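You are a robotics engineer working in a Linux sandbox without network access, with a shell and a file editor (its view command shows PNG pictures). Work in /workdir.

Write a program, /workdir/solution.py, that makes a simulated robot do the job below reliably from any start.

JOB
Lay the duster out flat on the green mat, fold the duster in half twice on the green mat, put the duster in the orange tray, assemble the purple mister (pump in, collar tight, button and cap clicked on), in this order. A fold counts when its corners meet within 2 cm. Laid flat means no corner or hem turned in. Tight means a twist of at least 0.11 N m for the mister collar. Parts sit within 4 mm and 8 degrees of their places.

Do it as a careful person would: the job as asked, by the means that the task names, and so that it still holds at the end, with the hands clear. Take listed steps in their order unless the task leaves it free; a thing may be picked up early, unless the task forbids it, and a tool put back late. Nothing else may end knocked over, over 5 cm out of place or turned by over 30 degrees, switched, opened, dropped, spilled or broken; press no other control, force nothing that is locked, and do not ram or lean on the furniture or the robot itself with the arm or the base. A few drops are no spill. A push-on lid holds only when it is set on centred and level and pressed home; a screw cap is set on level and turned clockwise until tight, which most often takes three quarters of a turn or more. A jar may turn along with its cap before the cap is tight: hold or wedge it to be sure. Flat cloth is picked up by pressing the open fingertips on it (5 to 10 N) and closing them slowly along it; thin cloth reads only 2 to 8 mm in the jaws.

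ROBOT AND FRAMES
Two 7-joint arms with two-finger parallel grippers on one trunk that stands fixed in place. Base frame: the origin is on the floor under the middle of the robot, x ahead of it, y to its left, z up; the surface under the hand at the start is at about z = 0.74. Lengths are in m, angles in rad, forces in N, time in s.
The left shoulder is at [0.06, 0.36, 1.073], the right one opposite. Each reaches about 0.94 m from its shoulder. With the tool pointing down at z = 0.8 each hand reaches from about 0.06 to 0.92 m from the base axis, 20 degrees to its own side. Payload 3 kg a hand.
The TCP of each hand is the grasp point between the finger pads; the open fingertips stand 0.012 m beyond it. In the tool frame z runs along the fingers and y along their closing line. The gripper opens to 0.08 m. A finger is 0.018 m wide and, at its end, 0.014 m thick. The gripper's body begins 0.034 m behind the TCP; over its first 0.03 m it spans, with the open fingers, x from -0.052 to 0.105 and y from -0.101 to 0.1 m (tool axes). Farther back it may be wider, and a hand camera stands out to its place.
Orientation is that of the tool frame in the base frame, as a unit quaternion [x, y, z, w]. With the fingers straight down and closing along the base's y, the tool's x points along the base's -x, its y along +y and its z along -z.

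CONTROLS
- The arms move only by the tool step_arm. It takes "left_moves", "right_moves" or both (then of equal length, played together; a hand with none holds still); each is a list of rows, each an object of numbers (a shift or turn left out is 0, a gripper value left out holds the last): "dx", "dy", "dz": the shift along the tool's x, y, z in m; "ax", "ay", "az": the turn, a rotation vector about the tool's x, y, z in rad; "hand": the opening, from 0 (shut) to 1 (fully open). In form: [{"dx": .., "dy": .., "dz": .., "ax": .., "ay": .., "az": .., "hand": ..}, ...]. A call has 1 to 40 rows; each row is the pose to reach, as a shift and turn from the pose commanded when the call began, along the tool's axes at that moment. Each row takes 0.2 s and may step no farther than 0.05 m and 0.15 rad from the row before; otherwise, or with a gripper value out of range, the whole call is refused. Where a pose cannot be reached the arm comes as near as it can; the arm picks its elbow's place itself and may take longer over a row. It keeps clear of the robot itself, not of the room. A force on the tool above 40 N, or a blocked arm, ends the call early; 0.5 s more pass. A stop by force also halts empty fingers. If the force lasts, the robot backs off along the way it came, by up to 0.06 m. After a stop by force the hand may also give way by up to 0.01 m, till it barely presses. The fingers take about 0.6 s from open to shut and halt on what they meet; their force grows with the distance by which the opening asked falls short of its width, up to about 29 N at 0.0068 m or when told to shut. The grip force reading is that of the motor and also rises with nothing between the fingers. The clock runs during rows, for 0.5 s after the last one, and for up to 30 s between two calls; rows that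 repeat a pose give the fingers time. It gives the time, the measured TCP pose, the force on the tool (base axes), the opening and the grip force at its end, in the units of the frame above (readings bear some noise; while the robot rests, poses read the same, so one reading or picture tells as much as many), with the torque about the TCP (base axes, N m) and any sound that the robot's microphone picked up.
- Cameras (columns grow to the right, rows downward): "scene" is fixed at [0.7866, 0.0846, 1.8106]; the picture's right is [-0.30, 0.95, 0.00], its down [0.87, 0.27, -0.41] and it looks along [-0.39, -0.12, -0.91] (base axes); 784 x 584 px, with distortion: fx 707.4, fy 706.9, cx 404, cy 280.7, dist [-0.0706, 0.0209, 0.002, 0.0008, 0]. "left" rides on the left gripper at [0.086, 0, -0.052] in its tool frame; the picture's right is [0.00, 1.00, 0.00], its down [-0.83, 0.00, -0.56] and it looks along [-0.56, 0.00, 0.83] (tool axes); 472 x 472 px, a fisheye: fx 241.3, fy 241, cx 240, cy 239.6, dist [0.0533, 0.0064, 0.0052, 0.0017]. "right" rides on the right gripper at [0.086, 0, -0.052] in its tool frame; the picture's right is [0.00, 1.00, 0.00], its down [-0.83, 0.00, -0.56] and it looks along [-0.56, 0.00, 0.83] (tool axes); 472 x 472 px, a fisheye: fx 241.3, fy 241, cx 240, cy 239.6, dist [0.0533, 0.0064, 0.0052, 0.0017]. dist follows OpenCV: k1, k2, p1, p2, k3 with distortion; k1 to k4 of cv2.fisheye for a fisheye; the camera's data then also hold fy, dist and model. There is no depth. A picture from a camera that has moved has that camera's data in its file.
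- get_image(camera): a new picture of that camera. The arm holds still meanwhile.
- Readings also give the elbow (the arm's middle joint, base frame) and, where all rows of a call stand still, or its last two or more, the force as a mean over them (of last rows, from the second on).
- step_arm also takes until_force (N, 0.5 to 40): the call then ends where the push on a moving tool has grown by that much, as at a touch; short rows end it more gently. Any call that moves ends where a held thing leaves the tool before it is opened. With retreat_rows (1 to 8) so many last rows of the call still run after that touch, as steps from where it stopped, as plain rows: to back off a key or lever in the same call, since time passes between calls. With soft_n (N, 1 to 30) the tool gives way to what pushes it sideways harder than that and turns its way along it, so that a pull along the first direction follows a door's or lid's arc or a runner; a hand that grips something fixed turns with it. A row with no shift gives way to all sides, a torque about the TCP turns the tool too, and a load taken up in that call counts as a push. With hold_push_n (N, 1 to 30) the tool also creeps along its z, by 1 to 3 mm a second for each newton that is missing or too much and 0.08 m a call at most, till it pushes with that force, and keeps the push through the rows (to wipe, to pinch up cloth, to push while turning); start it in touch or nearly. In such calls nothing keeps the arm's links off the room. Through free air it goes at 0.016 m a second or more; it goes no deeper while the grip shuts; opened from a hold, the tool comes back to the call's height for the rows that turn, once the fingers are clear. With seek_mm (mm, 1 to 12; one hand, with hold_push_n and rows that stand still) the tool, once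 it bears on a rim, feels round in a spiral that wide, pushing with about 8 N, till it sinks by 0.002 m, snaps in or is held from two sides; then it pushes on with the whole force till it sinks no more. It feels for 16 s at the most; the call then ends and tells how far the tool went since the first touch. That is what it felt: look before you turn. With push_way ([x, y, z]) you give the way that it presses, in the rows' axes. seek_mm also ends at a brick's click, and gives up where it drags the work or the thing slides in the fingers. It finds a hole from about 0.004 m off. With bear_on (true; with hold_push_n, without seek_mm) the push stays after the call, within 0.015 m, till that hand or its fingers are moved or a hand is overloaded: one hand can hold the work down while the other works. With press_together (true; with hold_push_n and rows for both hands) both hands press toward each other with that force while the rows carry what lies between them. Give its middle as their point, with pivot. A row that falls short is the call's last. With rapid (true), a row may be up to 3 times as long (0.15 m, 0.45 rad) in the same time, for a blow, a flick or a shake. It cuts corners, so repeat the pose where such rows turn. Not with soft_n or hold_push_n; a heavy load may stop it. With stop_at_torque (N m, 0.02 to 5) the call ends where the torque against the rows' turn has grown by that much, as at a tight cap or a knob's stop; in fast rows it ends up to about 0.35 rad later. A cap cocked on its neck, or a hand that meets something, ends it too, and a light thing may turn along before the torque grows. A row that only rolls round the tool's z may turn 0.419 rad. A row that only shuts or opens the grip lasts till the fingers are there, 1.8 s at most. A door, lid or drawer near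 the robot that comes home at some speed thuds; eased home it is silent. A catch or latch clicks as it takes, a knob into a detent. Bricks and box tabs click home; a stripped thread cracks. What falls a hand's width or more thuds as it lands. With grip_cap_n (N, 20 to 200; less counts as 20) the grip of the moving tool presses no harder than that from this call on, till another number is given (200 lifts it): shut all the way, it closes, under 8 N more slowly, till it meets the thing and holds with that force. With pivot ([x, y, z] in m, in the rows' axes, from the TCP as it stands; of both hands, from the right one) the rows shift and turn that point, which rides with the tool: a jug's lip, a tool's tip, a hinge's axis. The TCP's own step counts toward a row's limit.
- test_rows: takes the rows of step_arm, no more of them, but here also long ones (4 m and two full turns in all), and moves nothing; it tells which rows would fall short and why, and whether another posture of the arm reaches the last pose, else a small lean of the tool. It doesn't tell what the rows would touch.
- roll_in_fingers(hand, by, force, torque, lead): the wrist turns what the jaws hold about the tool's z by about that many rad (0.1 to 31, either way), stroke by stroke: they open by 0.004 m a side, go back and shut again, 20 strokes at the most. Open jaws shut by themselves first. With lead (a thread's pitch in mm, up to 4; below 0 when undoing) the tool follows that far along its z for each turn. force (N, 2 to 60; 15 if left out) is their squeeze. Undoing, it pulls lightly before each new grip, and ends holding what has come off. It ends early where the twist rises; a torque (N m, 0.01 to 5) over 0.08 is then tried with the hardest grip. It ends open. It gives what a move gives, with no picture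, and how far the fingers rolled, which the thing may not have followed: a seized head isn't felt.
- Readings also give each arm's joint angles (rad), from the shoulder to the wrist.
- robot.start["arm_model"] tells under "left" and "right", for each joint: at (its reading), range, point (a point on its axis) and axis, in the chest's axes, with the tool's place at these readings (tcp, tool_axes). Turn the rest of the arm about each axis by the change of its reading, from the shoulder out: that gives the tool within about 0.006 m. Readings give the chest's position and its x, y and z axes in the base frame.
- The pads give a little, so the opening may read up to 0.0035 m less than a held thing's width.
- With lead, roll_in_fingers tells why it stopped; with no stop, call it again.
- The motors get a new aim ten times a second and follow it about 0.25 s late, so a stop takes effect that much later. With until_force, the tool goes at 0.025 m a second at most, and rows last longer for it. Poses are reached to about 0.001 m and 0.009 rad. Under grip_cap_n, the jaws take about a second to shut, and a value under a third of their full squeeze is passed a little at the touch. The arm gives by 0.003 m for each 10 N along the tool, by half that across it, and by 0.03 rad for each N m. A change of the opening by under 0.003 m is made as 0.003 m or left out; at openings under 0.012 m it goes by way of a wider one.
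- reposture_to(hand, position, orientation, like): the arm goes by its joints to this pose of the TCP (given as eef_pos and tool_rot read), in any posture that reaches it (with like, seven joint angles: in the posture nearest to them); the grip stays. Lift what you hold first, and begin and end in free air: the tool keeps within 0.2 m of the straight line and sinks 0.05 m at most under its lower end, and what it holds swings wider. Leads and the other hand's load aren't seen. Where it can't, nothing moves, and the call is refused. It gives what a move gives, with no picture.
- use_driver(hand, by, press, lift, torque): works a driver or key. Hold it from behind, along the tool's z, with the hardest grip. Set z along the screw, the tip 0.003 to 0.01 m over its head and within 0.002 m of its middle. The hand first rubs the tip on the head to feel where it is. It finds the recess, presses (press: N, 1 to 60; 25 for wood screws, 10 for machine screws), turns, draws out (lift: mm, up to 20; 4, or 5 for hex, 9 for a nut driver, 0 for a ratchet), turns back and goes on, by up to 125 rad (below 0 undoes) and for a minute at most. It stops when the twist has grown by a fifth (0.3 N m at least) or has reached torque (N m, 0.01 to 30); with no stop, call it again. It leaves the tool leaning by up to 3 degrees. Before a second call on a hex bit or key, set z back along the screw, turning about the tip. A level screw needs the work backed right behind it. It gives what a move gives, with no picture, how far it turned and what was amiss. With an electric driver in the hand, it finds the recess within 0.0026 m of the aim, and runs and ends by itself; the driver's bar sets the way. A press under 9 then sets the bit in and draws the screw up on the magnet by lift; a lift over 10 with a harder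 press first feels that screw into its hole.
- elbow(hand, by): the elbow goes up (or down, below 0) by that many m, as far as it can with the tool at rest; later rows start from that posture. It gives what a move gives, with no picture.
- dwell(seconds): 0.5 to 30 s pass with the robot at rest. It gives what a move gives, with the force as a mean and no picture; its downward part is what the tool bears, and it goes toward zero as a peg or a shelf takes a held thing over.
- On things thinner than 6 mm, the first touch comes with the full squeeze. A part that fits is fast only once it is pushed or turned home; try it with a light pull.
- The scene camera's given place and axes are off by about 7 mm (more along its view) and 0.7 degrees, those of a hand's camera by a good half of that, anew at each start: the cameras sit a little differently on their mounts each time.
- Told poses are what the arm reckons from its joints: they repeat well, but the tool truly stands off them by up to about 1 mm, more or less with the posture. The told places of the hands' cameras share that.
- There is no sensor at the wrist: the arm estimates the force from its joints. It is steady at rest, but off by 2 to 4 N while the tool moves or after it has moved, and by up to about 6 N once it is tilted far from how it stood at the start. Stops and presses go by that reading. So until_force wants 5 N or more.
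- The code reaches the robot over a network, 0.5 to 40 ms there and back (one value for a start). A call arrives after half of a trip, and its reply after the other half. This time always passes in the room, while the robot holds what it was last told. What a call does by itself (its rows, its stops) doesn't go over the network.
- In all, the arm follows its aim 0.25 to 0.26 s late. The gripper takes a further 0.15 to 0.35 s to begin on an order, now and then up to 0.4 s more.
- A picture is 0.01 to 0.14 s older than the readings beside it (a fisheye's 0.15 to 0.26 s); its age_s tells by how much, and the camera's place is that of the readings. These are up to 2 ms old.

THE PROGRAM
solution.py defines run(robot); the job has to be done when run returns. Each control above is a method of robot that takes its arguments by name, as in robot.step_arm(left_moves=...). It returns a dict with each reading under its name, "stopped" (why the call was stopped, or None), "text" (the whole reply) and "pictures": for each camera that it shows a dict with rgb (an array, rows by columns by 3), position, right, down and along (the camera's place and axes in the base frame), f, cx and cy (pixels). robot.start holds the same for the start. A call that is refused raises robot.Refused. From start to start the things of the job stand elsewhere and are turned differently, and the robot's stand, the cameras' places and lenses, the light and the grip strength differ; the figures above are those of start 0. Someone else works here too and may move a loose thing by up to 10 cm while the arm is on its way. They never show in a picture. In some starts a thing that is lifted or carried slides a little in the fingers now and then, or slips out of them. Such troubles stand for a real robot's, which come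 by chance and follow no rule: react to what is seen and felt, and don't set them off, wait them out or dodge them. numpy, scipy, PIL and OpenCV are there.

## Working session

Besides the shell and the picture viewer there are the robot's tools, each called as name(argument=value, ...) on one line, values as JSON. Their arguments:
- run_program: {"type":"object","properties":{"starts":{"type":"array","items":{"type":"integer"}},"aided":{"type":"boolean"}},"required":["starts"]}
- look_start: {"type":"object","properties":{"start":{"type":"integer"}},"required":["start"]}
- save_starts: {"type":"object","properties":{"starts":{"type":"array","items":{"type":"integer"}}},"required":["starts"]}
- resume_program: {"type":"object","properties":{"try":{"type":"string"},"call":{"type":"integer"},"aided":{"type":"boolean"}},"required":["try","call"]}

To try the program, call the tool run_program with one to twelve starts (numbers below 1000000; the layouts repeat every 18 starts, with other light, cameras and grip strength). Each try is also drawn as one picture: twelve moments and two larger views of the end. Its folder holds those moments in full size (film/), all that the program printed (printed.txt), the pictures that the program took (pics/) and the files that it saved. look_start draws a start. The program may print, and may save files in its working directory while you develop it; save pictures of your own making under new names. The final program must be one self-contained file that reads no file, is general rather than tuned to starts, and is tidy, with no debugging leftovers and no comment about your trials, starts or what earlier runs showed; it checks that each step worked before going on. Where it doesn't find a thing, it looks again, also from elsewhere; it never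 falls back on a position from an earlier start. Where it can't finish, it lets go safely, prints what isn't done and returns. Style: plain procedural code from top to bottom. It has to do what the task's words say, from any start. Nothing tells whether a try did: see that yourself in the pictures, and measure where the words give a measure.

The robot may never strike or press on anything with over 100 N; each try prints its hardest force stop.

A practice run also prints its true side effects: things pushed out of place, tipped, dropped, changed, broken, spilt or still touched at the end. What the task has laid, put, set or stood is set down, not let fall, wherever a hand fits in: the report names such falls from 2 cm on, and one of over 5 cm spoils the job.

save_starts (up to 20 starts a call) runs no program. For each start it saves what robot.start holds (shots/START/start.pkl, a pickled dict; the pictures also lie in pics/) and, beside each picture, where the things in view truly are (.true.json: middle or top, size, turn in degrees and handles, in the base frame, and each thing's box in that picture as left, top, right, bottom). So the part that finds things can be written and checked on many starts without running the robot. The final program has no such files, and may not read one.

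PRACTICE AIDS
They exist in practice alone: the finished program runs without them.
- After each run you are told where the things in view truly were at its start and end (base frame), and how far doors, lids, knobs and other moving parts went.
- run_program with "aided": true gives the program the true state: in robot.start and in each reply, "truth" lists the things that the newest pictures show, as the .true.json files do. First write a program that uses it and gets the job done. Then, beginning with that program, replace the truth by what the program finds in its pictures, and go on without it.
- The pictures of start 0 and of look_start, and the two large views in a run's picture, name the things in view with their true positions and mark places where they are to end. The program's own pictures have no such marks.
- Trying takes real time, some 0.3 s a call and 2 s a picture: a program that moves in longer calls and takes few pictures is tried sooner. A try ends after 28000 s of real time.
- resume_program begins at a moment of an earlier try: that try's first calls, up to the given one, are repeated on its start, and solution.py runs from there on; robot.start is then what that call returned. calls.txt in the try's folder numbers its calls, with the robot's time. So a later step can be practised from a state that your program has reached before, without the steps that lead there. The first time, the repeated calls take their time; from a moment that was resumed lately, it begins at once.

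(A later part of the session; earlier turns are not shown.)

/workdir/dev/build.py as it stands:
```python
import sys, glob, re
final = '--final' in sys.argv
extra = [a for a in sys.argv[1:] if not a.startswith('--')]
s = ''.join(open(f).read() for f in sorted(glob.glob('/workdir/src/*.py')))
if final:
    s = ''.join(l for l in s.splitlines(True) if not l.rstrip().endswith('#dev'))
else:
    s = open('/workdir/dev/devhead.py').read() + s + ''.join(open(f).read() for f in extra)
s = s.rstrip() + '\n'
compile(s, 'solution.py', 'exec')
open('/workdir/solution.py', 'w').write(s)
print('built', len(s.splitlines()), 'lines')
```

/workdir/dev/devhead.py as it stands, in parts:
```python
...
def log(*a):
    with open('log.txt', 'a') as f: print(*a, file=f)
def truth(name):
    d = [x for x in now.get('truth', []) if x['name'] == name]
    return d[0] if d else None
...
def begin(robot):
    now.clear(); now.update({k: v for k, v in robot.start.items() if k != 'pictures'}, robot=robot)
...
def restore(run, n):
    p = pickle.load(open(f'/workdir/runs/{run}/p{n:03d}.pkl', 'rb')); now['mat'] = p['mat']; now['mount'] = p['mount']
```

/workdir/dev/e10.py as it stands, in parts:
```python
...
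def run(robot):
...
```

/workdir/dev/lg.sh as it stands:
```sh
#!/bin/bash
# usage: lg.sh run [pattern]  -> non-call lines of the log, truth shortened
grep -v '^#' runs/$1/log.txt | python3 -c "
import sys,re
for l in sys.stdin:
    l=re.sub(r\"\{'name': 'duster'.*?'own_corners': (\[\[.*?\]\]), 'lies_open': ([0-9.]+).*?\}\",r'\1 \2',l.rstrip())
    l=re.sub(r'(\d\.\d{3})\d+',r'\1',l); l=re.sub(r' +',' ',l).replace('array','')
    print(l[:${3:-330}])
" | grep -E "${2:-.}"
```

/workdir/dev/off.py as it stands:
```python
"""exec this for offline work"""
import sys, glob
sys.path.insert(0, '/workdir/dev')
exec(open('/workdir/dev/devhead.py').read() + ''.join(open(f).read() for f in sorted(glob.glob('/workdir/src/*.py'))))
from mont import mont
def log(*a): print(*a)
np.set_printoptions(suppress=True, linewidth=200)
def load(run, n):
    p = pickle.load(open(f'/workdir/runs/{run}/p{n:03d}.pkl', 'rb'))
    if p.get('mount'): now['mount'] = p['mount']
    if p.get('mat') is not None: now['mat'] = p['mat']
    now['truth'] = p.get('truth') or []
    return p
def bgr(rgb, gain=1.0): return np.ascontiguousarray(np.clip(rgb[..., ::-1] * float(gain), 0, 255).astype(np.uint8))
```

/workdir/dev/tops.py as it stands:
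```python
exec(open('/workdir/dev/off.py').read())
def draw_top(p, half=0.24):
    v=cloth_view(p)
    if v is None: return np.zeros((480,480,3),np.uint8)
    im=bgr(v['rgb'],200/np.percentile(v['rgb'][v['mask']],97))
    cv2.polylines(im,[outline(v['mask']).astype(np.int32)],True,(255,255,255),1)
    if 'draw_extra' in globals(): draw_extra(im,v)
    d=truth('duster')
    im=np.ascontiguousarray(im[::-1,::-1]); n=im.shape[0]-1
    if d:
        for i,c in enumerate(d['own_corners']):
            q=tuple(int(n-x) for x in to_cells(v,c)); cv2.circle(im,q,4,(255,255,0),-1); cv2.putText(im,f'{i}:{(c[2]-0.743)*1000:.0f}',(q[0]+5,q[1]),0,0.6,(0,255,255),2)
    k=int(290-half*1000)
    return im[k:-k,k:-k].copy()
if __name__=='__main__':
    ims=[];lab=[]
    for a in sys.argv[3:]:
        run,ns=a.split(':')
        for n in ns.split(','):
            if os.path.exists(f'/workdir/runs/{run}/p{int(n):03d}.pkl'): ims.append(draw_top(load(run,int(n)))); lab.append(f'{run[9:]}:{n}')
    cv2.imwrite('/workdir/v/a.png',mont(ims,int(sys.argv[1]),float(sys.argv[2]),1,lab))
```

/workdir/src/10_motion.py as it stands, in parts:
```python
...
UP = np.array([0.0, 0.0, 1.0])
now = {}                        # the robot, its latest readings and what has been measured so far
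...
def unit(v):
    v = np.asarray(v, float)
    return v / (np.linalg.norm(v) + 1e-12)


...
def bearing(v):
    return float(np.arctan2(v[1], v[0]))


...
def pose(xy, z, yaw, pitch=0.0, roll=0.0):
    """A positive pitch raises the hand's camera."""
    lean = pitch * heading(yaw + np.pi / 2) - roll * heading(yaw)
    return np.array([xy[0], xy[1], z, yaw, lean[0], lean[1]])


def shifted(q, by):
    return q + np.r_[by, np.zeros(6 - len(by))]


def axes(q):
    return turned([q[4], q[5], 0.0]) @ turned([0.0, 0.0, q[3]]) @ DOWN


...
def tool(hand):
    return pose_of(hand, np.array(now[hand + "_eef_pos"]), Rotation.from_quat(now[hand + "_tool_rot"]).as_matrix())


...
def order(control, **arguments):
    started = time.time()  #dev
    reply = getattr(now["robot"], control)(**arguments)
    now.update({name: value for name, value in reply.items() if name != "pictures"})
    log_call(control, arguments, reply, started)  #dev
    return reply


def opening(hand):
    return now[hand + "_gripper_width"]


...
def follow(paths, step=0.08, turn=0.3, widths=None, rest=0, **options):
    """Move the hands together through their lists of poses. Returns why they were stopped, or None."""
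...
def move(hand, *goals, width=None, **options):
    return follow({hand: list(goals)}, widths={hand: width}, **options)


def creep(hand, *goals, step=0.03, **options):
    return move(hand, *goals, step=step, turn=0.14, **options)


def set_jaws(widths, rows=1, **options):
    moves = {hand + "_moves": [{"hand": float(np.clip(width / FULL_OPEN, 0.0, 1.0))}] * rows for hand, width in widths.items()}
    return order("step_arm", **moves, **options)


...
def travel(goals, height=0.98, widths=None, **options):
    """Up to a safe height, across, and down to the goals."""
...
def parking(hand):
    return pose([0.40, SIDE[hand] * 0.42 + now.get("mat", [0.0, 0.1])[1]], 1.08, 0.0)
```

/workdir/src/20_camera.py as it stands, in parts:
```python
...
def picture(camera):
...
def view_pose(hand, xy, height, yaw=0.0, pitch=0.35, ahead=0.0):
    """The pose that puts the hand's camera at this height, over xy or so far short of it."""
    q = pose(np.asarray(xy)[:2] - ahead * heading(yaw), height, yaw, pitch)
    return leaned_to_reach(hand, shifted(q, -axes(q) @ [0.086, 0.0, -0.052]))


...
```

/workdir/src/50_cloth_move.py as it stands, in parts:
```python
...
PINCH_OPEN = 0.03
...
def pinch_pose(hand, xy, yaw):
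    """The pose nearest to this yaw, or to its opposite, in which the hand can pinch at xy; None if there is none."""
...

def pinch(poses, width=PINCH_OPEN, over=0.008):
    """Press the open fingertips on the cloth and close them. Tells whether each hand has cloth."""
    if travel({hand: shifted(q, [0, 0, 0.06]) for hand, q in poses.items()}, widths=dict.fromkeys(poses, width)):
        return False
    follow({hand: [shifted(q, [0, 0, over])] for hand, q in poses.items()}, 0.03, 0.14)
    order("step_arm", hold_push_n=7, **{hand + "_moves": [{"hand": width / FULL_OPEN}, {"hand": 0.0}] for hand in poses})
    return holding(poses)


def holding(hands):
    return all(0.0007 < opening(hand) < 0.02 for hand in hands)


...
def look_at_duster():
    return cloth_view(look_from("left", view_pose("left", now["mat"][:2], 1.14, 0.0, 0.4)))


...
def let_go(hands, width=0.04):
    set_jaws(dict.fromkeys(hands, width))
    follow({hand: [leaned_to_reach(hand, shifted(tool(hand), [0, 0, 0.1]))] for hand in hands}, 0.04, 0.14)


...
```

run_program(starts=[3,10,14,7], aided=true)

```text
start 3: the program crashed; ended at 260 s after 178 calls; force stops 0; side effects: none; picture: runs/012_start3/film.png
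truly, at the start (base frame, m): duster middle [0.55, 0.068, 0.763], its own corners [[0.5, 0.029, 0.744], [0.46, 0.098, 0.768], [0.653, 0.126, 0.744], [0.625, 0.016, 0.745]], 29% lying open; green mat top [0.525, 0.118, 0.743], turned 90.0 degrees; duster tray top [0.664, -0.215, 0.744], turned -89.0 degrees; mister pump middle [0.459, -0.285, 0.817], turned -90.0 degrees; mister collar middle [0.439, -0.21, 0.76], turned 63.0 degrees; spray button middle [0.328, -0.19, 0.748], turned 148.0 degrees; mister cap middle [0.324, -0.269, 0.755], turned 111.0 degrees; coriander pot middle [0.535, -0.375, 0.767], turned 90.0 degrees; cumin pot middle [0.615, -0.375, 0.767], turned 90.0 degrees; spice spoon middle [0.686, -0.38, 0.779], turned -90.0 degrees; salt pot middle [0.455, -0.375, 0.767], turned 90.0 degrees; chilli pot middle [0.535, -0.457, 0.767], turned 90.0 degrees; spice spoon middle [0.686, -0.45, 0.779], turned -90.0 degrees; pepper pot middle [0.455, -0.457, 0.767], turned 90.0 degrees; blue tape gun middle [0.518, 0.384, 0.769], turned 0.0 degrees; mister bottle middle [0.44, -0.138, 0.81], turned -90.0 degrees
truly, at the end (base frame, m): duster middle [0.48, 0.057, 0.756], its own corners [[0.451, 0.196, 0.746], [0.418, 0.098, 0.744], [0.4, 0.062, 0.748], [0.67, 0.013, 0.744]], 46% lying open; green mat top [0.525, 0.118, 0.743], turned 90.0 degrees; duster tray top [0.664, -0.215, 0.744], turned -89.0 degrees; mister pump middle [0.459, -0.285, 0.817], turned -90.0 degrees; mister collar middle [0.439, -0.21, 0.76], turned 63.0 degrees; spray button middle [0.328, -0.19, 0.748], turned 148.0 degrees; mister cap middle [0.324, -0.269, 0.755], turned 111.0 degrees; turmeric pot middle [0.375, -0.375, 0.767], turned 90.0 degrees; mister bottle middle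 [0.44, -0.138, 0.81], turned -90.0 degrees; salt pot middle [0.455, -0.375, 0.767], turned 90.0 degrees; mister board middle [0.425, -0.2, 0.786], turned -90.0 degrees; coriander pot middle [0.535, -0.375, 0.767], turned 90.0 degrees; cardamom pot middle [0.375, -0.457, 0.767], turned 90.0 degrees; pepper pot middle [0.455, -0.457, 0.767], turned 90.0 degrees; chilli pot middle [0.535, -0.457, 0.767], turned 90.0 degrees; cumin pot middle [0.615, -0.375, 0.767], turned 90.0 degrees
truly, parts that move: brown carton back bottom flap turns from 90 (shut) to 0 (open) degrees: 0 at the start, 0 to 0 on the way, 0 at the end; brown carton right bottom flap turns from 90 (shut) to 0 (open) degrees: -0 at the start, -0 to -0 on the way, -0 at the end; brown carton back wall turns from 90 (shut) to 0 (open) degrees: 178 at the start, 178 to 178 on the way, 178 at the end; brown carton right wall turns from 90 (shut) to 0 (open) degrees: 2 at the start, 2 to 2 on the way, 2 at the end; brown carton back top flap turns from 90 (shut) to 0 (open) degrees: 0 at the start, 0 to 0 on the way, 0 at the end; brown carton front bottom flap turns from 90 (shut) to 0 (open) degrees: 0 at the start, 0 to 0 on the way, 0 at the end; brown carton left bottom flap turns from 90 (shut) to 0 (open) degrees: 0 at the start, 0 to 0 on the way, 0 at the end
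Traceback (most recent call last):
  File "solution.py", line 748, in run
    ok=pinch(qs); log('PINCH2',ok,opening('left'),opening('right'),qs,truth('duster'))
  File "solution.py", line 613, in pinch
    if travel({hand: shifted(q, [0, 0, 0.06]) for hand, q in poses.items()}, widths=dict.fromkeys(poses, width)):
                     ~~~~~~~^^^^^^^^^^^^^^^^^
  File "solution.py", line 81, in shifted
    return q + np.r_[by, np.zeros(6 - len(by))]
           ~~^~~~~~~~~~~~~~~~~~~~~~~~~~~~~~~~~~
TypeError: unsupported operand type(s) for +: 'NoneType' and 'float'

start 10: the program ran to its end; ended at 361 s after 226 calls; force stops 0; side effects: none; picture: runs/012_start10/film.png
truly, at the start (base frame, m): duster middle [0.635, 0.169, 0.762], its own corners [[0.618, 0.105, 0.744], [0.552, 0.165, 0.764], [0.706, 0.226, 0.744], [0.696, 0.092, 0.744]], 24% lying open; green mat top [0.625, 0.168, 0.743], turned 90.0 degrees; duster tray top [0.742, -0.175, 0.744], turned -91.0 degrees; mister pump middle [0.559, -0.235, 0.817], turned -90.0 degrees; mister collar middle [0.459, -0.232, 0.76], turned 168.0 degrees; spray button middle [0.49, -0.187, 0.756], turned 165.0 degrees; mister cap middle [0.458, -0.07, 0.762], turned -25.0 degrees; coriander pot middle [0.635, -0.325, 0.767], turned 90.0 degrees; salt pot middle [0.555, -0.325, 0.767], turned 90.0 degrees; chilli pot middle [0.635, -0.407, 0.767], turned 90.0 degrees; pepper pot middle [0.555, -0.407, 0.767], turned 90.0 degrees; cumin pot middle [0.715, -0.325, 0.767], turned 90.0 degrees; turmeric pot middle [0.475, -0.325, 0.767], turned 90.0 degrees; cardamom pot middle [0.475, -0.407, 0.767], turned 90.0 degrees; spice spoon middle [0.786, -0.33, 0.779], turned -90.0 degrees; spice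 spoon middle [0.786, -0.4, 0.779], turned -90.0 degrees
truly, at the end (base frame, m): duster middle [0.639, 0.116, 0.76], its own corners [[0.75, 0.056, 0.749], [0.751, 0.082, 0.747], [0.487, 0.059, 0.744], [0.58, 0.054, 0.744]], 31% lying open; green mat top [0.625, 0.168, 0.743], turned 90.0 degrees; duster tray top [0.742, -0.175, 0.744], turned -91.0 degrees; mister pump middle [0.559, -0.235, 0.817], turned -90.0 degrees; mister collar middle [0.459, -0.232, 0.76], turned 168.0 degrees; spray button middle [0.49, -0.187, 0.756], turned 165.0 degrees; blue tape gun middle [0.618, 0.434, 0.769], turned 0.0 degrees; mister bottle middle [0.54, -0.088, 0.81], turned -90.0 degrees; mango pickle tub middle [0.772, 0.567, 0.774], turned -90.0 degrees; orange tray middle [0.742, -0.175, 0.757], turned -91.0 degrees; brown carton back top flap middle [0.674, 0.62, 0.751], turned to 0.0 degrees (shut 90.0, open 0.0); mister board middle [0.525, -0.15, 0.786], turned -90.0 degrees; brown carton right wall middle [0.585, 0.59, 0.744], turned to 2.0 degrees (shut 90.0, open 0.0); turmeric packet middle [0.785, 0.653, 0.758], turned -93.0 degrees; brown carton back wall middle [0.585, 0.62, 0.751], turned to 178.0 degrees (shut 90.0, open 0.0); brown carton right bottom flap middle [0.5, 0.59, 0.744], turned to -0.0 degrees (shut 90.0, open 0.0)
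truly, parts that move: brown carton back bottom flap turns from 90 (shut) to 0 (open) degrees: 0 at the start, 0 to 0 on the way, 0 at the end; brown carton right bottom flap turns from 90 (shut) to 0 (open) degrees: -0 at the start, -0 to -0 on the way, -0 at the end; brown carton back wall turns from 90 (shut) to 0 (open) degrees: 178 at the start, 178 to 178 on the way, 178 at the end; brown carton right wall turns from 90 (shut) to 0 (open) degrees: 2 at the start, 2 to 2 on the way, 2 at the end; brown carton front bottom flap turns from 90 (shut) to 0 (open) degrees: 0 at the start, 0 to 0 on the way, 0 at the end; brown carton left bottom flap turns from 90 (shut) to 0 (open) degrees: 0 at the start, 0 to 0 on the way, 0 at the end; brown carton back top flap turns from 90 (shut) to 0 (open) degrees: 0 at the start, 0 to 0 on the way, 0 at the end

start 14: the program ran to its end; ended at 320 s after 208 calls; force stops 0; side effects: none; picture: runs/012_start14/film.png
truly, at the start (base frame, m): duster middle [0.725, 0.136, 0.764], its own corners [[0.666, 0.111, 0.747], [0.678, 0.19, 0.758], [0.837, 0.152, 0.744], [0.772, 0.101, 0.745]], 22% lying open; green mat top [0.675, 0.118, 0.743], turned 90.0 degrees; duster tray top [0.789, -0.217, 0.744], turned -90.0 degrees; mister pump middle [0.609, -0.285, 0.817], turned -90.0 degrees; mister collar middle [0.458, -0.26, 0.752], turned -27.0 degrees; spray button middle [0.569, -0.3, 0.756], turned -96.0 degrees; mister cap middle [0.53, -0.181, 0.762], turned -118.0 degrees; turmeric pot middle [0.525, -0.375, 0.767], turned 90.0 degrees; mister bottle middle [0.59, -0.138, 0.81], turned -90.0 degrees; salt pot middle [0.605, -0.375, 0.767], turned 90.0 degrees; mister board middle [0.575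, -0.2, 0.786], turned -90.0 degrees; cardamom pot middle [0.525, -0.457, 0.767], turned 90.0 degrees; coriander pot middle [0.685, -0.375, 0.767], turned 90.0 degrees; pepper pot middle [0.605, -0.457, 0.767], turned 90.0 degrees; blue tape gun middle [0.669, 0.383, 0.769], turned 0.0 degrees; chilli pot middle [0.685, -0.457, 0.767], turned 90.0 degrees
truly, at the end (base frame, m): duster middle [0.636, 0.065, 0.752], its own corners [[0.654, 0.035, 0.76], [0.814, 0.041, 0.776], [0.563, 0.02, 0.744], [0.541, 0.07, 0.744]], 47% lying open; green mat top [0.675, 0.118, 0.743], turned 90.0 degrees; duster tray top [0.789, -0.217, 0.744], turned -90.0 degrees; mister pump middle [0.609, -0.285, 0.817], turned -90.0 degrees; mister collar middle [0.458, -0.26, 0.752], turned -27.0 degrees; spray button middle [0.569, -0.3, 0.756], turned -96.0 degrees; mister cap middle [0.53, -0.181, 0.762], turned -118.0 degrees; blue tape gun middle [0.669, 0.383, 0.769], turned 0.0 degrees; mango pickle tub middle [0.822, 0.517, 0.774], turned -90.0 degrees; mister bottle middle [0.59, -0.138, 0.81], turned -90.0 degrees; orange tray middle [0.789, -0.217, 0.757], turned -90.0 degrees; brown carton right top flap middle [0.72, 0.54, 0.744], turned to -0.0 degrees (shut 90.0, open 0.0); brown carton back top flap middle [0.724, 0.57, 0.751], turned to 0.0 degrees (shut 90.0, open 0.0); mister board middle [0.575, -0.2, 0.786], turned -90.0 degrees; brown carton right wall middle [0.635, 0.54, 0.744], turned to 2.0 degrees (shut 90.0, open 0.0); turmeric packet middle [0.835, 0.603, 0.758], turned -93.0 degrees
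truly, parts that move: brown carton back bottom flap turns from 90 (shut) to 0 (open) degrees: 0 at the start, 0 to 0 on the way, 0 at the end; brown carton right bottom flap turns from 90 (shut) to 0 (open) degrees: -0 at the start, -0 to -0 on the way, -0 at the end; brown carton back wall turns from 90 (shut) to 0 (open) degrees: 178 at the start, 178 to 178 on the way, 178 at the end; brown carton right wall turns from 90 (shut) to 0 (open) degrees: 2 at the start, 2 to 2 on the way, 2 at the end; brown carton front bottom flap turns from 90 (shut) to 0 (open) degrees: 0 at the start, 0 to 0 on the way, 0 at the end; brown carton left bottom flap turns from 90 (shut) to 0 (open) degrees: 0 at the start, 0 to 0 on the way, 0 at the end; brown carton right top flap turns from 90 (shut) to 0 (open) degrees: -0 at the start, -0 to -0 on the way, -0 at the end; brown carton back top flap turns from 90 (shut) to 0 (open) degrees: 0 at the start, 0 to 0 on the way, 0 at the end

start 7: the program ran to its end; ended at 308 s after 195 calls; force stops 0; side effects: none; picture: runs/012_start7/film.png
truly, at the start (base frame, m): duster middle [0.544, 0.169, 0.76], its own corners [[0.49, 0.158, 0.746], [0.475, 0.221, 0.771], [0.642, 0.183, 0.744], [0.598, 0.096, 0.745]], 26% lying open; green mat top [0.525, 0.218, 0.743], turned 90.0 degrees; duster tray top [0.679, -0.107, 0.744], turned -81.0 degrees; mister pump middle [0.459, -0.185, 0.817], turned -90.0 degrees; mister collar middle [0.441, -0.114, 0.76], turned -69.0 degrees; spray button middle [0.326, -0.041, 0.748], turned -82.0 degrees; mister cap middle [0.494, -0.114, 0.762], turned -152.0 degrees; spice spoon middle [0.686, -0.28, 0.779], turned -90.0 degrees; orange tray middle [0.679,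 -0.107, 0.757], turned -81.0 degrees; cumin pot middle [0.615, -0.275, 0.767], turned 90.0 degrees; spice spoon middle [0.686, -0.35, 0.779], turned -90.0 degrees; coriander pot middle [0.535, -0.275, 0.767], turned 90.0 degrees; spoon rest middle [0.685, -0.315, 0.753], turned -90.0 degrees; mister bottle middle [0.44, -0.038, 0.81], turned -90.0 degrees; chilli pot middle [0.535, -0.357, 0.767], turned 90.0 degrees; salt pot middle [0.455, -0.275, 0.767], turned 90.0 degrees
truly, at the end (base frame, m): duster middle [0.476, 0.148, 0.758], its own corners [[0.432, 0.209, 0.744], [0.652, 0.129, 0.744], [0.441, 0.133, 0.744], [0.368, 0.165, 0.744]], 28% lying open; green mat top [0.525, 0.218, 0.743], turned 90.0 degrees; duster tray top [0.679, -0.107, 0.744], turned -81.0 degrees; mister pump middle [0.459, -0.185, 0.817], turned -90.0 degrees; mister collar middle [0.441, -0.114, 0.76], turned -69.0 degrees; mister cap middle [0.494, -0.114, 0.762], turned -152.0 degrees; blue tape gun middle [0.518, 0.484, 0.769], turned 0.0 degrees; mango pickle tub middle [0.672, 0.617, 0.774], turned -90.0 degrees; orange tray middle [0.679, -0.107, 0.757], turned -81.0 degrees; mister bottle middle [0.44, -0.038, 0.81], turned -90.0 degrees; brown carton back top flap middle [0.574, 0.67, 0.751], turned to 0.0 degrees (shut 90.0, open 0.0); mister board middle [0.425, -0.1, 0.786], turned -90.0 degrees; brown carton right wall middle [0.485, 0.64, 0.744], turned to 2.0 degrees (shut 90.0, open 0.0); turmeric packet middle [0.685, 0.703, 0.758], turned -93.0 degrees; brown carton back wall middle [0.485, 0.67, 0.751], turned to 178.0 degrees (shut 90.0, open 0.0); brown carton right bottom flap middle [0.4, 0.64, 0.744], turned to -0.0 degrees (shut 90.0, open 0.0)
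truly, parts that move: brown carton back bottom flap turns from 90 (shut) to 0 (open) degrees: 0 at the start, 0 to 0 on the way, 0 at the end; brown carton right bottom flap turns from 90 (shut) to 0 (open) degrees: -0 at the start, -0 to -0 on the way, -0 at the end; brown carton back wall turns from 90 (shut) to 0 (open) degrees: 178 at the start, 178 to 178 on the way, 178 at the end; brown carton right wall turns from 90 (shut) to 0 (open) degrees: 2 at the start, 2 to 2 on the way, 2 at the end; brown carton back top flap turns from 90 (shut) to 0 (open) degrees: 0 at the start, 0 to 0 on the way, 0 at the end; brown carton front bottom flap turns from 90 (shut) to 0 (open) degrees: 0 at the start, 0 to 0 on the way, 0 at the end; brown carton left bottom flap turns from 90 (shut) to 0 (open) degrees: 0 at the start, 0 to 0 on the way, 0 at the end
```

```bash
cd /workdir; dev/lg.sh 012_start3 'MISS|APEX|^D |REFUSED|NO POS|LOOK|PAIR' 200; for k in 3 7 10 14; do echo $k; grep -h "out of reach\|REFUSED\|NO POS" runs/012_start$k/log.txt | sed 's/.*approached as far as the arm can://' | cut -c1-110 | head -4; grep -h '^D \|MISS' runs/012_start$k/log.txt | cut -c1-16 | tr '\n' ';'; done; python3 - <<'E'
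import re,subprocess
a=[]
for k in (3,7,10,14):
    ns=re.findall(r'^(?:APEX|LOOK) (\d+)',open(f'/workdir/runs/012_start{k}/log.txt').read(),re.M)[1:7]
    a.append(f'012_start{k}:'+','.join(ns))
subprocess.run(['python3','dev/tops.py','6','0.5']+a)
E
```

```text
LOOK 9 call 37 28837 [0.255 0.156 0.255 0.156] [0.035 0.019 0.052 0.022] [[0.5, 0.029, 0.744], [0.46, 0.098, 0.768], [0.653, 0.126, 0.744], [0.625, 0.016, 0.745]] 0.29
APEX 14 [([0.59, 0.146], -2.5, np.float64(0.254), np.float64(1.7))] 0.249 [[0.585, 0.147, 0.754], [0.368, 0.342, 0.744], [0.567, 0.177, 0.754], [0.376, 0.012, 0.807]] 0.42
D True 0.002 [ 0.558 0.136 0.757 -0.929 0. 0. ]
LOOK 15 call 80 41173 [0.210 0.317 0.210 0.317] [0.074 0.122 0.011 0.017] [[0.404, -0.013, 0.744], [0.423, 0.145, 0.744], [0.413, -0.014, 0.759], [0.656, 0.032, 0.744]] 0.44
APEX 20 [([0.599, 0.183], 2.39, np.float64(0.183), np.float64(1.57))] 0.277 [[0.52, 0.162, 0.746], [0.369, 0.003, 0.761], [0.596, 0.183, 0.744], [0.383, 0.342, 0.773]] 0.54
D False 0.0 [ 0.569 0.196 0.757 -2.326 0. 0. ]
LOOK 21 call 123 34710 [0.359 0.142 0.359 0.142] [0.048 0.021 0.025 0.076] [[0.511, 0.016, 0.744], [0.646, 0.016, 0.75], [0.427, 0.005, 0.744], [0.317, 0.076, 0.741]] 0.37
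MISS P
LOOK 22 call 135 35012 [0.361 0.142 0.361 0.142] [0.049 0.019 0.025 0.077] [[0.511, 0.016, 0.744], [0.646, 0.016, 0.75], [0.427, 0.005, 0.744], [0.317, 0.076, 0.743]] 0.37
APEX 27 [([0.562, 0.18], -2.43, np.float64(0.255), np.float64(1.73))] 0.246 [[0.42, 0.118, 0.744], [0.355, 0.339, 0.742], [0.556, 0.182, 0.752], [0.387, 0.003, 0.809]] 0.46
D False 0.0 [ 0.531 0.168 0.757 -0.863 0. 0. ]
LOOK 28 call 178 43668 [0.318 0.220 0.318 0.220] [0.078 0.016 0.005 0.131] [[0.451, 0.196, 0.746], [0.418, 0.098, 0.744], [0.4, 0.062, 0.748], [0.67, 0.013, 0.744]] 0.46
PAIR [([0.45, 0.199], -0.6, np.float64(0.26), np.float64(1.83)), ([0.38, -0.038], 0.19, np.float64(0.13), np.float64(1.93))]
3
D True 0.0026 [ ;D False 0.0 [ 0.;MISS P;D False 0.0 [ 0.;7
D False 0.0 [ 0.;MISS P;MISS P;MISS P;D True 0.0009 [ ;D False 0.0 [ 0.;10
MISS P;MISS P;D True 0.0022 [ ;D False 0.0 [ 0.;D False 0.0 [ 0.;D False 0.0 [ 0.;14
D False 0.0 [ 0.;MISS P;MISS C;MISS P;D False 0.0006 [;D False 0.0 [ 0.;
```

View /workdir/v/a.png

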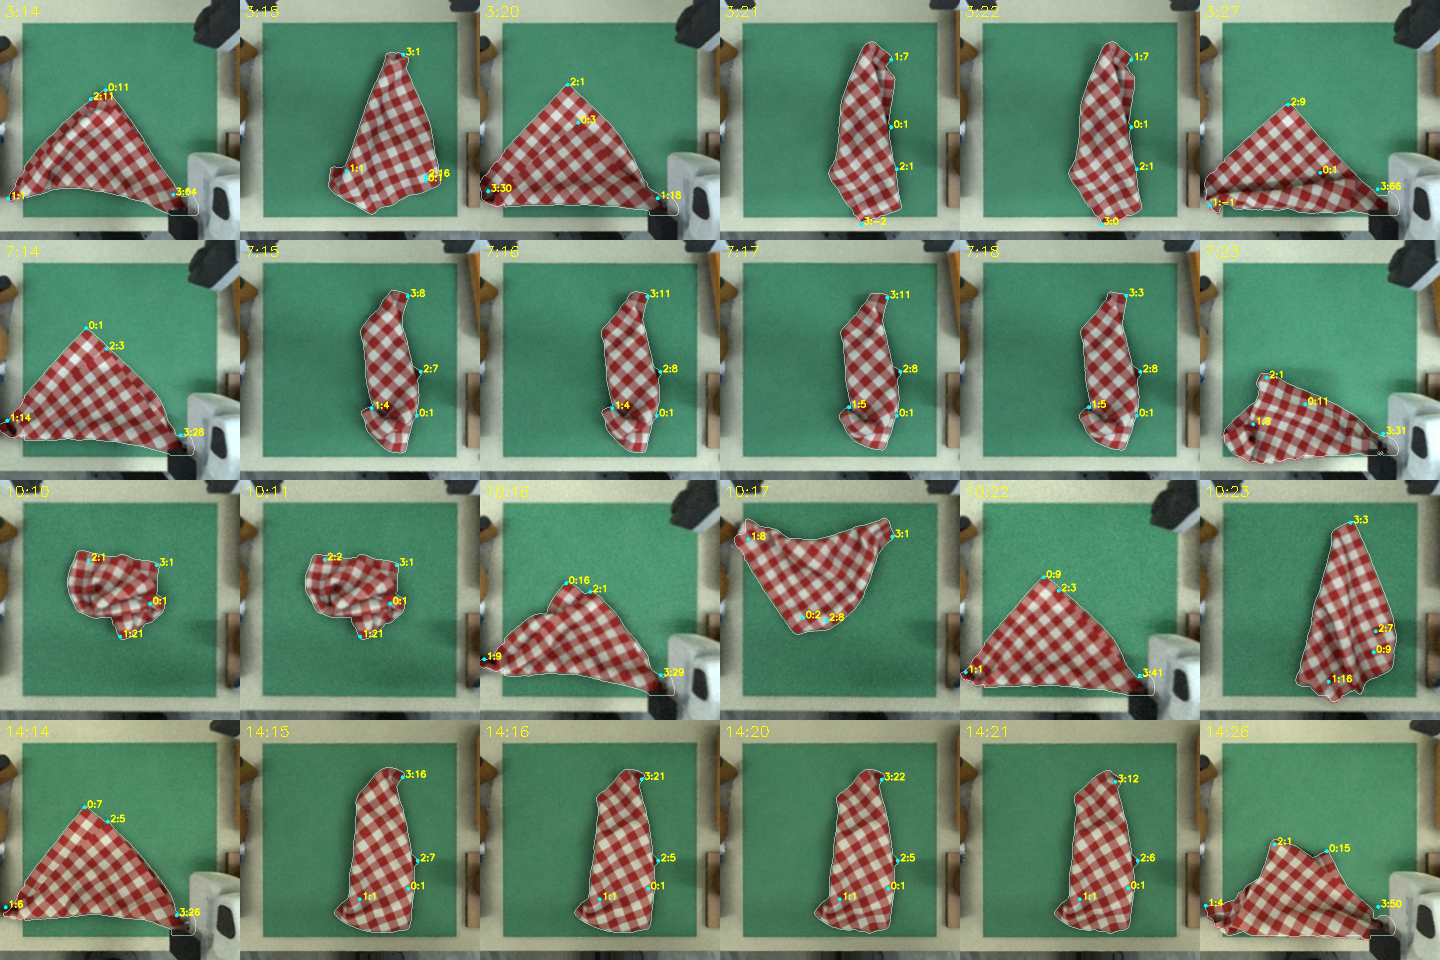

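```bash
cd /workdir && for k in 7 14 10; do grep -h -B1 "hold_push" runs/012_start$k/log.txt | grep '^#' | sed 's/J\[.*\]//; s/{.hold_push_n.: 7}/HP/' | cut -c1-130 | head -12; done; grep -h -A8 "^P " runs/010_start0/log.txt | sed -n 2,4p | cut -c1-140
```

```text
#40 t=43.4 (3s)  n2  L [0.4893, 0.1928, 0.7723] [-0.27, 0.0, 0.0] F[1.1, -3.3, 1.2] w0.0302  
#41 t=49.2 (15s)  n2 HP L [0.4892, 0.1932, 0.7625] [-0.27, 0.0, 0.0] F[0.2, 0.1, 7.2] w0.0029  
#67 t=86.8 (3s)  n2  L [0.5622, 0.2706, 0.7653] [-0.75, 0.01, 0.0] F[-0.5, -1.7, 0.8] w0.0296  
#68 t=88.2 (4s)  n2 HP L [0.562, 0.2706, 0.7621] [-0.76, 0.01, 0.0] F[1.1, -2.0, 2.3] w0.0  
#83 t=114.9 (2s)  n2  L [0.5827, 0.1955, 0.7718] [-2.75, 0.0, -0.0] F[0.9, -2.0, 2.5] w0.0302  
#84 t=120.6 (18s)  n2 HP L [0.5833, 0.1957, 0.7573] [-2.75, 0.0, 0.0] F[-2.0, -1.1, 8.3] w0.0003  
#95 t=138.7 (2s)  n2  L [0.3608, 0.1447, 0.7719] [-3.04, -0.0, -0.0] F[0.4, -2.3, 2.7] w0.0302  
#96 t=143.4 (12s)  n2 HP L [0.3609, 0.1446, 0.759] [-3.04, -0.0, -0.0] F[0.9, -2.1, 4.8] w0.0  
#107 t=157.9 (1s)  n2  L [0.6305, 0.1492, 0.7718] [-0.07, -0.0, 0.0] F[0.0, -0.9, 1.9] w0.0302  
#108 t=162.0 (9s)  n2 HP L [0.6313, 0.1493, 0.7582] [-0.07, -0.0, 0.0] F[-2.5, -1.0, 6.8] w0.0  
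#119 t=174.9 (3s)  n2  L [0.3898, 0.1863, 0.7715] [-0.26, -0.01, 0.0] F[-0.5, -1.1, 2.7] w0.0302  
#120 t=180.7 (15s)  n2 HP L [0.3897, 0.1862, 0.763] [-0.25, -0.0, 0.0] F[-1.1, -0.9, 6.8] w0.0038  
#40 t=42.4 (2s)  n2  L [0.6832, 0.1697, 0.7717] [-0.5, -0.0, 0.0] F[-0.4, -1.3, 2.8] w0.0296  
#41 t=45.7 (11s)  n2 HP L [0.6836, 0.1697, 0.7609] [-0.5, -0.0, -0.0] F[-1.4, -0.3, 6.9] w0.0027  
#67 t=86.8 (3s)  n2  L [0.7138, 0.1984, 0.7653] [-2.25, 0.0, -0.0] F[1.2, -0.9, 0.8] w0.0295  
#68 t=88.1 (4s)  n2 HP L [0.7132, 0.1984, 0.7614] [-2.25, -0.0, 0.0] F[1.4, -0.6, 0.8] w0.0  
#83 t=111.0 (3s)  n2  L [0.7555, 0.1034, 0.7702] [0.21, 0.0, 0.0] F[1.5, -0.4, 1.6] w0.0295  
#84 t=113.3 (6s)  n2 HP L [0.7556, 0.1038, 0.7583] [0.21, 0.0, -0.0] F[0.7, -0.6, 1.3] w0.0  
#95 t=127.4 (1s)  n2  L [0.51, 0.0615, 0.7723] [-3.03, -0.0, -0.0] F[-0.4, -1.1, 2.2] w0.0304  
#96 t=133.1 (13s)  n2 HP L [0.5101, 0.0611, 0.7576] [-3.03, 0.0, -0.0] F[-2.2, 0.2, 6.9] w0.0009  
#120 t=168.1 (1s)  n2  L [0.7955, 0.0601, 0.7715] [-3.23, -0.01, -0.12] F[1.4, 0.2, 0.8] w0.0306  
#121 t=173.8 (18s)  n2 HP L [0.7979, 0.0601, 0.7583] [-3.23, -0.01, -0.12] F[-1.2, 0.6, 7.0] w0.0006  
#132 t=190.2 (2s)  n2  L [0.5301, 0.1418, 0.7729] [-0.56, -0.0, -0.01] F[0.6, -0.5, 1.7] w0.0296  
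#133 t=196.0 (16s)  n2 HP L [0.5306, 0.142, 0.7604] [-0.56, -0.0, -0.01] F[1.4, -1.8, 6.8] w0.0032  
#40 t=46.2 (2s)  n2  L [0.6242, 0.2353, 0.7719] [-1.26, -0.0, 0.0] F[-0.4, -1.4, 2.3] w0.0297  
#41 t=52.0 (17s)  n2 HP L [0.6246, 0.2354, 0.7592] [-1.26, 0.0, -0.0] F[-2.2, 0.0, 6.7] w0.0  
#52 t=67.7 (1s)  n2  L [0.7015, 0.2373, 0.772] [-2.29, 0.0, -0.0] F[-0.4, -1.6, 1.2] w0.0295  
#53 t=70.8 (8s)  n2 HP L [0.7017, 0.2373, 0.7583] [-2.29, 0.0, -0.0] F[-2.6, -0.5, 8.0] w0.0  
#64 t=87.4 (2s)  n2  L [0.5737, 0.1547, 0.7717] [0.29, -0.0, 0.0] F[-0.8, -1.8, 1.9] w0.0303  
#65 t=93.1 (16s)  n2 HP L [0.5738, 0.1546, 0.7581] [0.29, -0.0, -0.0] F[-3.4, 0.0, 8.8] w0.0029  
#91 t=132.5 (3s)  n2  L [0.4853, 0.3277, 0.7647] [-1.77, 0.25, -0.05] F[-0.7, -0.8, 1.1] w0.0304  
#92 t=134.7 (6s)  n2 HP L [0.4859, 0.3277, 0.7626] [-1.78, 0.25, -0.05] F[-0.2, 0.2, 6.4] w0.0022  
#107 t=161.0 (2s)  n2  L [0.7555, 0.3355, 0.7731] [-1.82, 0.24, -0.06] F[0.0, -0.7, 2.2] w0.0301  
#108 t=163.7 (7s)  n2 HP L [0.7561, 0.3378, 0.7634] [-1.82, 0.24, -0.06] F[-2.8, -2.6, 4.4] w0.0019  
#134 t=205.4 (3s)  n2  L [0.6474, 0.2499, 0.7668] [-2.29, -0.0, -0.01] F[0.9, -1.9, 1.7] w0.0303  
#135 t=206.7 (4s)  n2 HP L [0.6471, 0.2499, 0.7624] [-2.29, -0.0, -0.01] F[0.4, -0.4, -0.7] w0.0  
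#21 t=29.8 (3s)  n9  L [0.5713, 0.1834, 0.8271] [-1.61, 0.25, -0.01] F[0.4, -0.1, -1.2] w0.0299 
#22 t=30.7 (2s)  n2  L [0.5725, 0.1838, 0.7725] [-1.61, 0.25, -0.01] F[0.4, 0.0, 0.3] w0.0299 
#23 t=36.5 (14s)  n2 {'hold_push_n': 7} L [0.573, 0.1867, 0.7602] [-1.61, 0.25, -0.01] F[-1.2, 0.2, 7.4] w0.0022 
```

```bash
cd /workdir && grep -n "p020\|p027" runs/012_start3/log.txt; cat > dev/e11.py <<'E'
def test_pinch(tag, xy, yaw, width, force, style):
    q=pinch_pose('left',xy,yaw)
    move('left',shifted(q,[0,0,0.05]),width=width,rest=2)
    creep('left',shifted(q,[0,0,0.002]))
    order('step_arm',hold_push_n=force,left_moves=[{'hand':width/0.08}]*5)
    z0,f0,t0=tool('left')[2],now['left_force'][2],now['time']
    if style==0: order('step_arm',hold_push_n=force,left_moves=[{'hand':0.0}])
    elif style==1: order('step_arm',hold_push_n=force,left_moves=[{'hand':width/0.08},{'hand':0.0}])
    elif style==2: set_jaws({'left':0.0})
    w,z1,f1,t1=opening('left'),tool('left')[2],now['left_force'][2],now['time']
    creep('left',shifted(q,[0,0,0.035]),rest=1)
    d=truth('duster')
    log('TEST',tag,width,force,style,'| z',round(z0,4),f0,'->',round(z1,4),f1,'dt',round(t1-t0,1),'w',w,opening('left'),'top',d['top_z'],[round(c[2],3) for c in d['own_corners']])
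    creep('left',shifted(q,[0,0,0.001]))
    set_jaws({'left':width+0.005})
    move('left',shifted(q,[0,0,0.05]))

def run(robot):
    begin(robot); restore('012_start3',20)
    if 'arm_model' not in now: now['arm_model']=pickle.load(open('/workdir/shots/3/start.pkl','rb'))['arm_model']; log('no arm model')
    let_go(['right']); travel({'right':parking('right')})
    travel({'left':pose([0.5,0.18],0.85,0)})
    for width,force in ((0.03,7),(0.03,11),(0.045,7),(0.045,11)):
        c=np.array(truth('duster')['own_corners'])[:,:2]
        inward=unit((c[1]+c[3])/2-c[2]); hem=unit(c[3]-c[2])
        test_pinch('apex',c[2]+0.04*inward,bearing(inward),width,force,1)
        c=np.array(truth('duster')['own_corners'])[:,:2]
        test_pinch('hem',c[2]+(0.016+width/2)*hem+0.012*unit(c[1]-c[2]),bearing(hem)+np.pi/2,width,force,0)
        test_pinch('double',(c[1]+c[3])/2+[0.05,0.03*np.sign(force-9)],0.0,width,force,1)
    look_at_duster()
E
python3 dev/build.py dev/e11.py
```

```text
119:#107 image left -> p020
183:#162 image left -> p027
built 730 lines
```

resume_program(try="012_start3", call=107, aided=true)

```text
start 3: the program ran to its end; ended at 330 s after 107 calls; force stops 6, the hardest at 40 N; side effects: none; picture: runs/013_start3/film.png
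truly, at the start (base frame, m): duster middle [0.55, 0.068, 0.763], its own corners [[0.5, 0.029, 0.744], [0.46, 0.098, 0.768], [0.653, 0.126, 0.744], [0.625, 0.016, 0.745]], 29% lying open; green mat top [0.525, 0.118, 0.743], turned 90.0 degrees; duster tray top [0.664, -0.215, 0.744], turned -89.0 degrees; mister pump middle [0.459, -0.285, 0.817], turned -90.0 degrees; mister collar middle [0.439, -0.21, 0.76], turned 63.0 degrees; spray button middle [0.328, -0.19, 0.748], turned 148.0 degrees; mister cap middle [0.324, -0.269, 0.755], turned 111.0 degrees; coriander pot middle [0.535, -0.375, 0.767], turned 90.0 degrees; cumin pot middle [0.615, -0.375, 0.767], turned 90.0 degrees; spice spoon middle [0.686, -0.38, 0.779], turned -90.0 degrees; salt pot middle [0.455, -0.375, 0.767], turned 90.0 degrees; chilli pot middle [0.535, -0.457, 0.767], turned 90.0 degrees; spice spoon middle [0.686, -0.45, 0.779], turned -90.0 degrees; pepper pot middle [0.455, -0.457, 0.767], turned 90.0 degrees; blue tape gun middle [0.518, 0.384, 0.769], turned 0.0 degrees; mister bottle middle [0.44, -0.138, 0.81], turned -90.0 degrees
truly, at the end (base frame, m): duster middle [0.451, 0.175, 0.75], its own corners [[0.536, 0.147, 0.756], [0.432, -0.004, 0.744], [0.601, 0.189, 0.75], [0.423, 0.343, 0.772]], 48% lying open; green mat top [0.525, 0.118, 0.743], turned 90.0 degrees; duster tray top [0.664, -0.215, 0.744], turned -89.0 degrees; mister pump middle [0.459, -0.285, 0.817], turned -90.0 degrees; mister collar middle [0.439, -0.21, 0.76], turned 63.0 degrees; spray button middle [0.328, -0.19, 0.748], turned 148.0 degrees; mister cap middle [0.324, -0.269, 0.755], turned 111.0 degrees; turmeric pot middle [0.375, -0.375, 0.767], turned 90.0 degrees; mister bottle middle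 [0.44, -0.138, 0.81], turned -90.0 degrees; salt pot middle [0.455, -0.375, 0.767], turned 90.0 degrees; mister board middle [0.425, -0.2, 0.786], turned -90.0 degrees; coriander pot middle [0.535, -0.375, 0.767], turned 90.0 degrees; cardamom pot middle [0.375, -0.457, 0.767], turned 90.0 degrees; pepper pot middle [0.455, -0.457, 0.767], turned 90.0 degrees; chilli pot middle [0.535, -0.457, 0.767], turned 90.0 degrees; cumin pot middle [0.615, -0.375, 0.767], turned 90.0 degrees
truly, parts that move: brown carton back bottom flap turns from 90 (shut) to 0 (open) degrees: 0 at the start, 0 to 0 on the way, 0 at the end; brown carton right bottom flap turns from 90 (shut) to 0 (open) degrees: -0 at the start, -0 to -0 on the way, -0 at the end; brown carton back wall turns from 90 (shut) to 0 (open) degrees: 178 at the start, 178 to 178 on the way, 178 at the end; brown carton right wall turns from 90 (shut) to 0 (open) degrees: 2 at the start, 2 to 2 on the way, 2 at the end; brown carton back top flap turns from 90 (shut) to 0 (open) degrees: 0 at the start, 0 to 0 on the way, 0 at the end; brown carton front bottom flap turns from 90 (shut) to 0 (open) degrees: 0 at the start, 0 to 0 on the way, 0 at the end; brown carton left bottom flap turns from 90 (shut) to 0 (open) degrees: 0 at the start, 0 to 0 on the way, 0 at the end
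```

```bash
cd /workdir; dev/lg.sh 013_start3 . 200;  grep '^#' runs/013_start3/log.txt | sed 's/J\[[^]]*\]//; s/{.hold_push_n.: 7}/HP/' | grep -n '|' | cut -c1-250 | head -8
```

```text
TEST apex 0.03 7 1 | z 0.757 7.3 -> 0.757 5.1 dt 5.7 w 0.003 0.001 top 0.785 [0.768, 0.745, 0.782, 0.772]
TEST hem 0.03 7 0 | z 0.757 3.7 -> 0.757 2.9 dt 5.5 w 0.002 0.002 top 0.784 [0.768, 0.745, 0.774, 0.772]
TEST double 0.03 7 1 | z 0.757 3.3 -> 0.757 7.3 dt 6.2 w 0.002 0.002 top 0.789 [0.769, 0.744, 0.744, 0.771]
TEST apex 0.03 11 1 | z 0.757 12.5 -> 0.757 11.6 dt 5.7 w 0.005 0.002 top 0.785 [0.758, 0.745, 0.781, 0.771]
TEST hem 0.03 11 0 | z 0.757 12.5 -> 0.757 11.1 dt 2.3 w 0.001 0.001 top 0.781 [0.756, 0.744, 0.759, 0.771]
TEST double 0.03 11 1 | z 0.758 0.4 -> 0.758 -1.1 dt 1.4 w 0.009 0.002 top 0.79 [0.75, 0.744, 0.744, 0.772]
TEST apex 0.045 7 1 | z 0.757 0.4 -> 0.757 6.1 dt 5.7 w 0.003 0.002 top 0.8 [0.778, 0.744, 0.788, 0.769]
TEST hem 0.045 7 0 | z 0.757 7.6 -> 0.757 5.7 dt 5.5 w 0.004 0.002 top 0.795 [0.771, 0.744, 0.761, 0.768]
TEST double 0.045 7 1 | z 0.757 18.8 -> 0.758 6.6 dt 5.7 w 0.005 0.003 top 0.793 [0.776, 0.744, 0.748, 0.774]
TEST apex 0.045 11 1 | z 0.757 0.8 -> 0.757 10.7 dt 3.2 w 0.003 0.003 top 0.8 [0.765, 0.744, 0.78, 0.772]
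TEST hem 0.045 11 0 | z 0.757 9.8 -> 0.757 10.0 dt 5.5 w 0.003 0.003 top 0.785 [0.758, 0.744, 0.761, 0.771]
TEST double 0.045 11 1 | z 0.758 -1.3 -> 0.758 0.3 dt 2.2 w 0.003 0.003 top 0.795 [0.759, 0.744, 0.749, 0.766]
26:#26 t=188.9 (4s)  n5 HP L [0.4348, 0.1424, 0.7577] [-0.0, -0.0, -0.0] F[1.3, -1.3, 3.3] w0.0298  | stops so far: 1, the hardest at 40 N stopped in row 4 (left hand): the force on the tool passed its limit at 40 N (the readings are from after the s
27:#27 t=195.1 (19s)  n2 HP L [0.4353, 0.142, 0.7576] [-0.0, -0.01, -0.01] F[-1.8, -0.1, 7.3] w0.0026  | stops so far: 1, the hardest at 40 N
28:#28 t=196.2 (5s)  n3  L [0.4346, 0.1434, 0.7894] [0.0, 0.0, 0.01] F[0.0, 0.2, -2.4] w0.0022  | stops so far: 1, the hardest at 40 N
29:#29 t=197.2 (3s)  n2  L [0.4345, 0.1433, 0.7585] [-0.0, 0.0, -0.0] F[-1.0, 0.2, -0.2] w0.0022  | stops so far: 1, the hardest at 40 N
30:#30 t=202.7 (16s)  n1  L [0.4345, 0.1434, 0.7584] [-0.0, 0.0, -0.0] F[-2.0, 0.8, -0.9] w0.0354  | stops so far: 1, the hardest at 40 N
31:#31 t=203.4 (3s)  n1  L [0.4344, 0.1428, 0.8073] [0.0, -0.0, -0.01] F[0.4, 0.1, -2.9] w0.0354  | stops so far: 1, the hardest at 40 N
32:#32 t=204.8 (2s)  n4  L [0.5562, 0.1814, 0.8062] [0.05, 0.01, 0.01] F[1.2, -0.6, -0.8] w0.0302  | stops so far: 1, the hardest at 40 N
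33:#33 t=205.7 (2s)  n2  L [0.5556, 0.1799, 0.7588] [0.05, -0.0, 0.0] F[-0.9, -2.3, -0.1] w0.0302  | stops so far: 1, the hardest at 40 N
```

```bash
cd /workdir && python3 - <<'E'
s=open('src/50_cloth_move.py').read()
a=s.index('def pinch(poses'); b=s.index('def holding')
s=s[:a]+'''def press_on(poses, force=6.0):
    """Lower the fingertips onto what lies flat under these poses, till each hand presses with this force."""
    follow({hand: [shifted(q, [0, 0, 0.012])] for hand, q in poses.items()}, 0.03, 0.14)
    free = {hand: now[hand + "_force"][2] for hand in poses}
    follow({hand: [shifted(q, [0, 0, 0.002])] for hand, q in poses.items()}, 0.005, 0.14)
    for _ in range(9):
        lacking = {hand: force - now[hand + "_force"][2] + free[hand] for hand in poses}
        if max(lacking.values()) < 1.0:
            break
        steps = {hand: axes(poses[hand]).T @ UP * -np.clip(0.0002 * lack, 0.0, 0.0012) for hand, lack in lacking.items()}
        order("step_arm", **{hand + "_moves": [dict(zip(("dx", "dy", "dz"), map(float, step)))] for hand, step in steps.items()})


def pinch(poses, width=PINCH_OPEN, force=6.0):
    """Press the open fingertips on the cloth and close them. Tells whether each hand has cloth."""
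    if travel({hand: shifted(q, [0, 0, 0.06]) for hand, q in poses.items()}, widths=dict.fromkeys(poses, width)):
        return False
    press_on(poses, force)
    set_jaws(dict.fromkeys(poses, 0.0))
    return holding(poses)


'''+s[b:]
open('src/50_cloth_move.py','w').write(s)
E
cat > dev/e11.py <<'E'
def test_pinch(tag, xy, yaw, width, force):
    q=pinch_pose('left',xy,yaw)
    move('left',shifted(q,[0,0,0.05]),width=width,rest=2)
    c0=np.array(truth('duster')['own_corners'])
    press_on({'left':q},force)
    z0,f0,t0=tool('left')[2],now['left_force'][2],now['time']
    set_jaws({'left':0.0})
    w,z1,f1,t1=opening('left'),tool('left')[2],now['left_force'][2],now['time']
    c1=np.array(truth('duster')['own_corners'])
    creep('left',shifted(q,[0,0,0.09]),rest=1)
    d=truth('duster')
    log('TEST',tag,width,force,'| z',round(z0,4),f0,'->',round(z1,4),f1,'dt',round(t1-t0,1),'w',w,opening('left'),'closed',((c1-c0)[[0,2]]*1000).round().tolist(),'lifted',((np.array(d['own_corners'])-c0)[[0,2]]*1000).round().tolist())
    picture('right')
    creep('left',shifted(q,[0,0,0.001]))
    set_jaws({'left':width+0.005})
    move('left',shifted(q,[0,0,0.05]))

def run(robot):
    begin(robot); restore('012_start3',20)
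    let_go(['right']); 
    travel({'right':view_pose('right',[0.53,0.17],0.93,1.7,-0.55,0.27)},widths={'right':0.08})
    travel({'left':pose([0.5,0.18],0.85,0)})
    for width,force in ((0.03,3),(0.03,6),(0.045,6),(0.045,10)):
        c=np.array(truth('duster')['own_corners'])[:,:2]
        inward=unit((c[1]+c[3])/2-c[0])
        test_pinch('double',c[0]+0.04*inward,bearing(inward),width,force)
    look_at_duster()
E
python3 dev/build.py dev/e11.py
```

```text
built 740 lines
```

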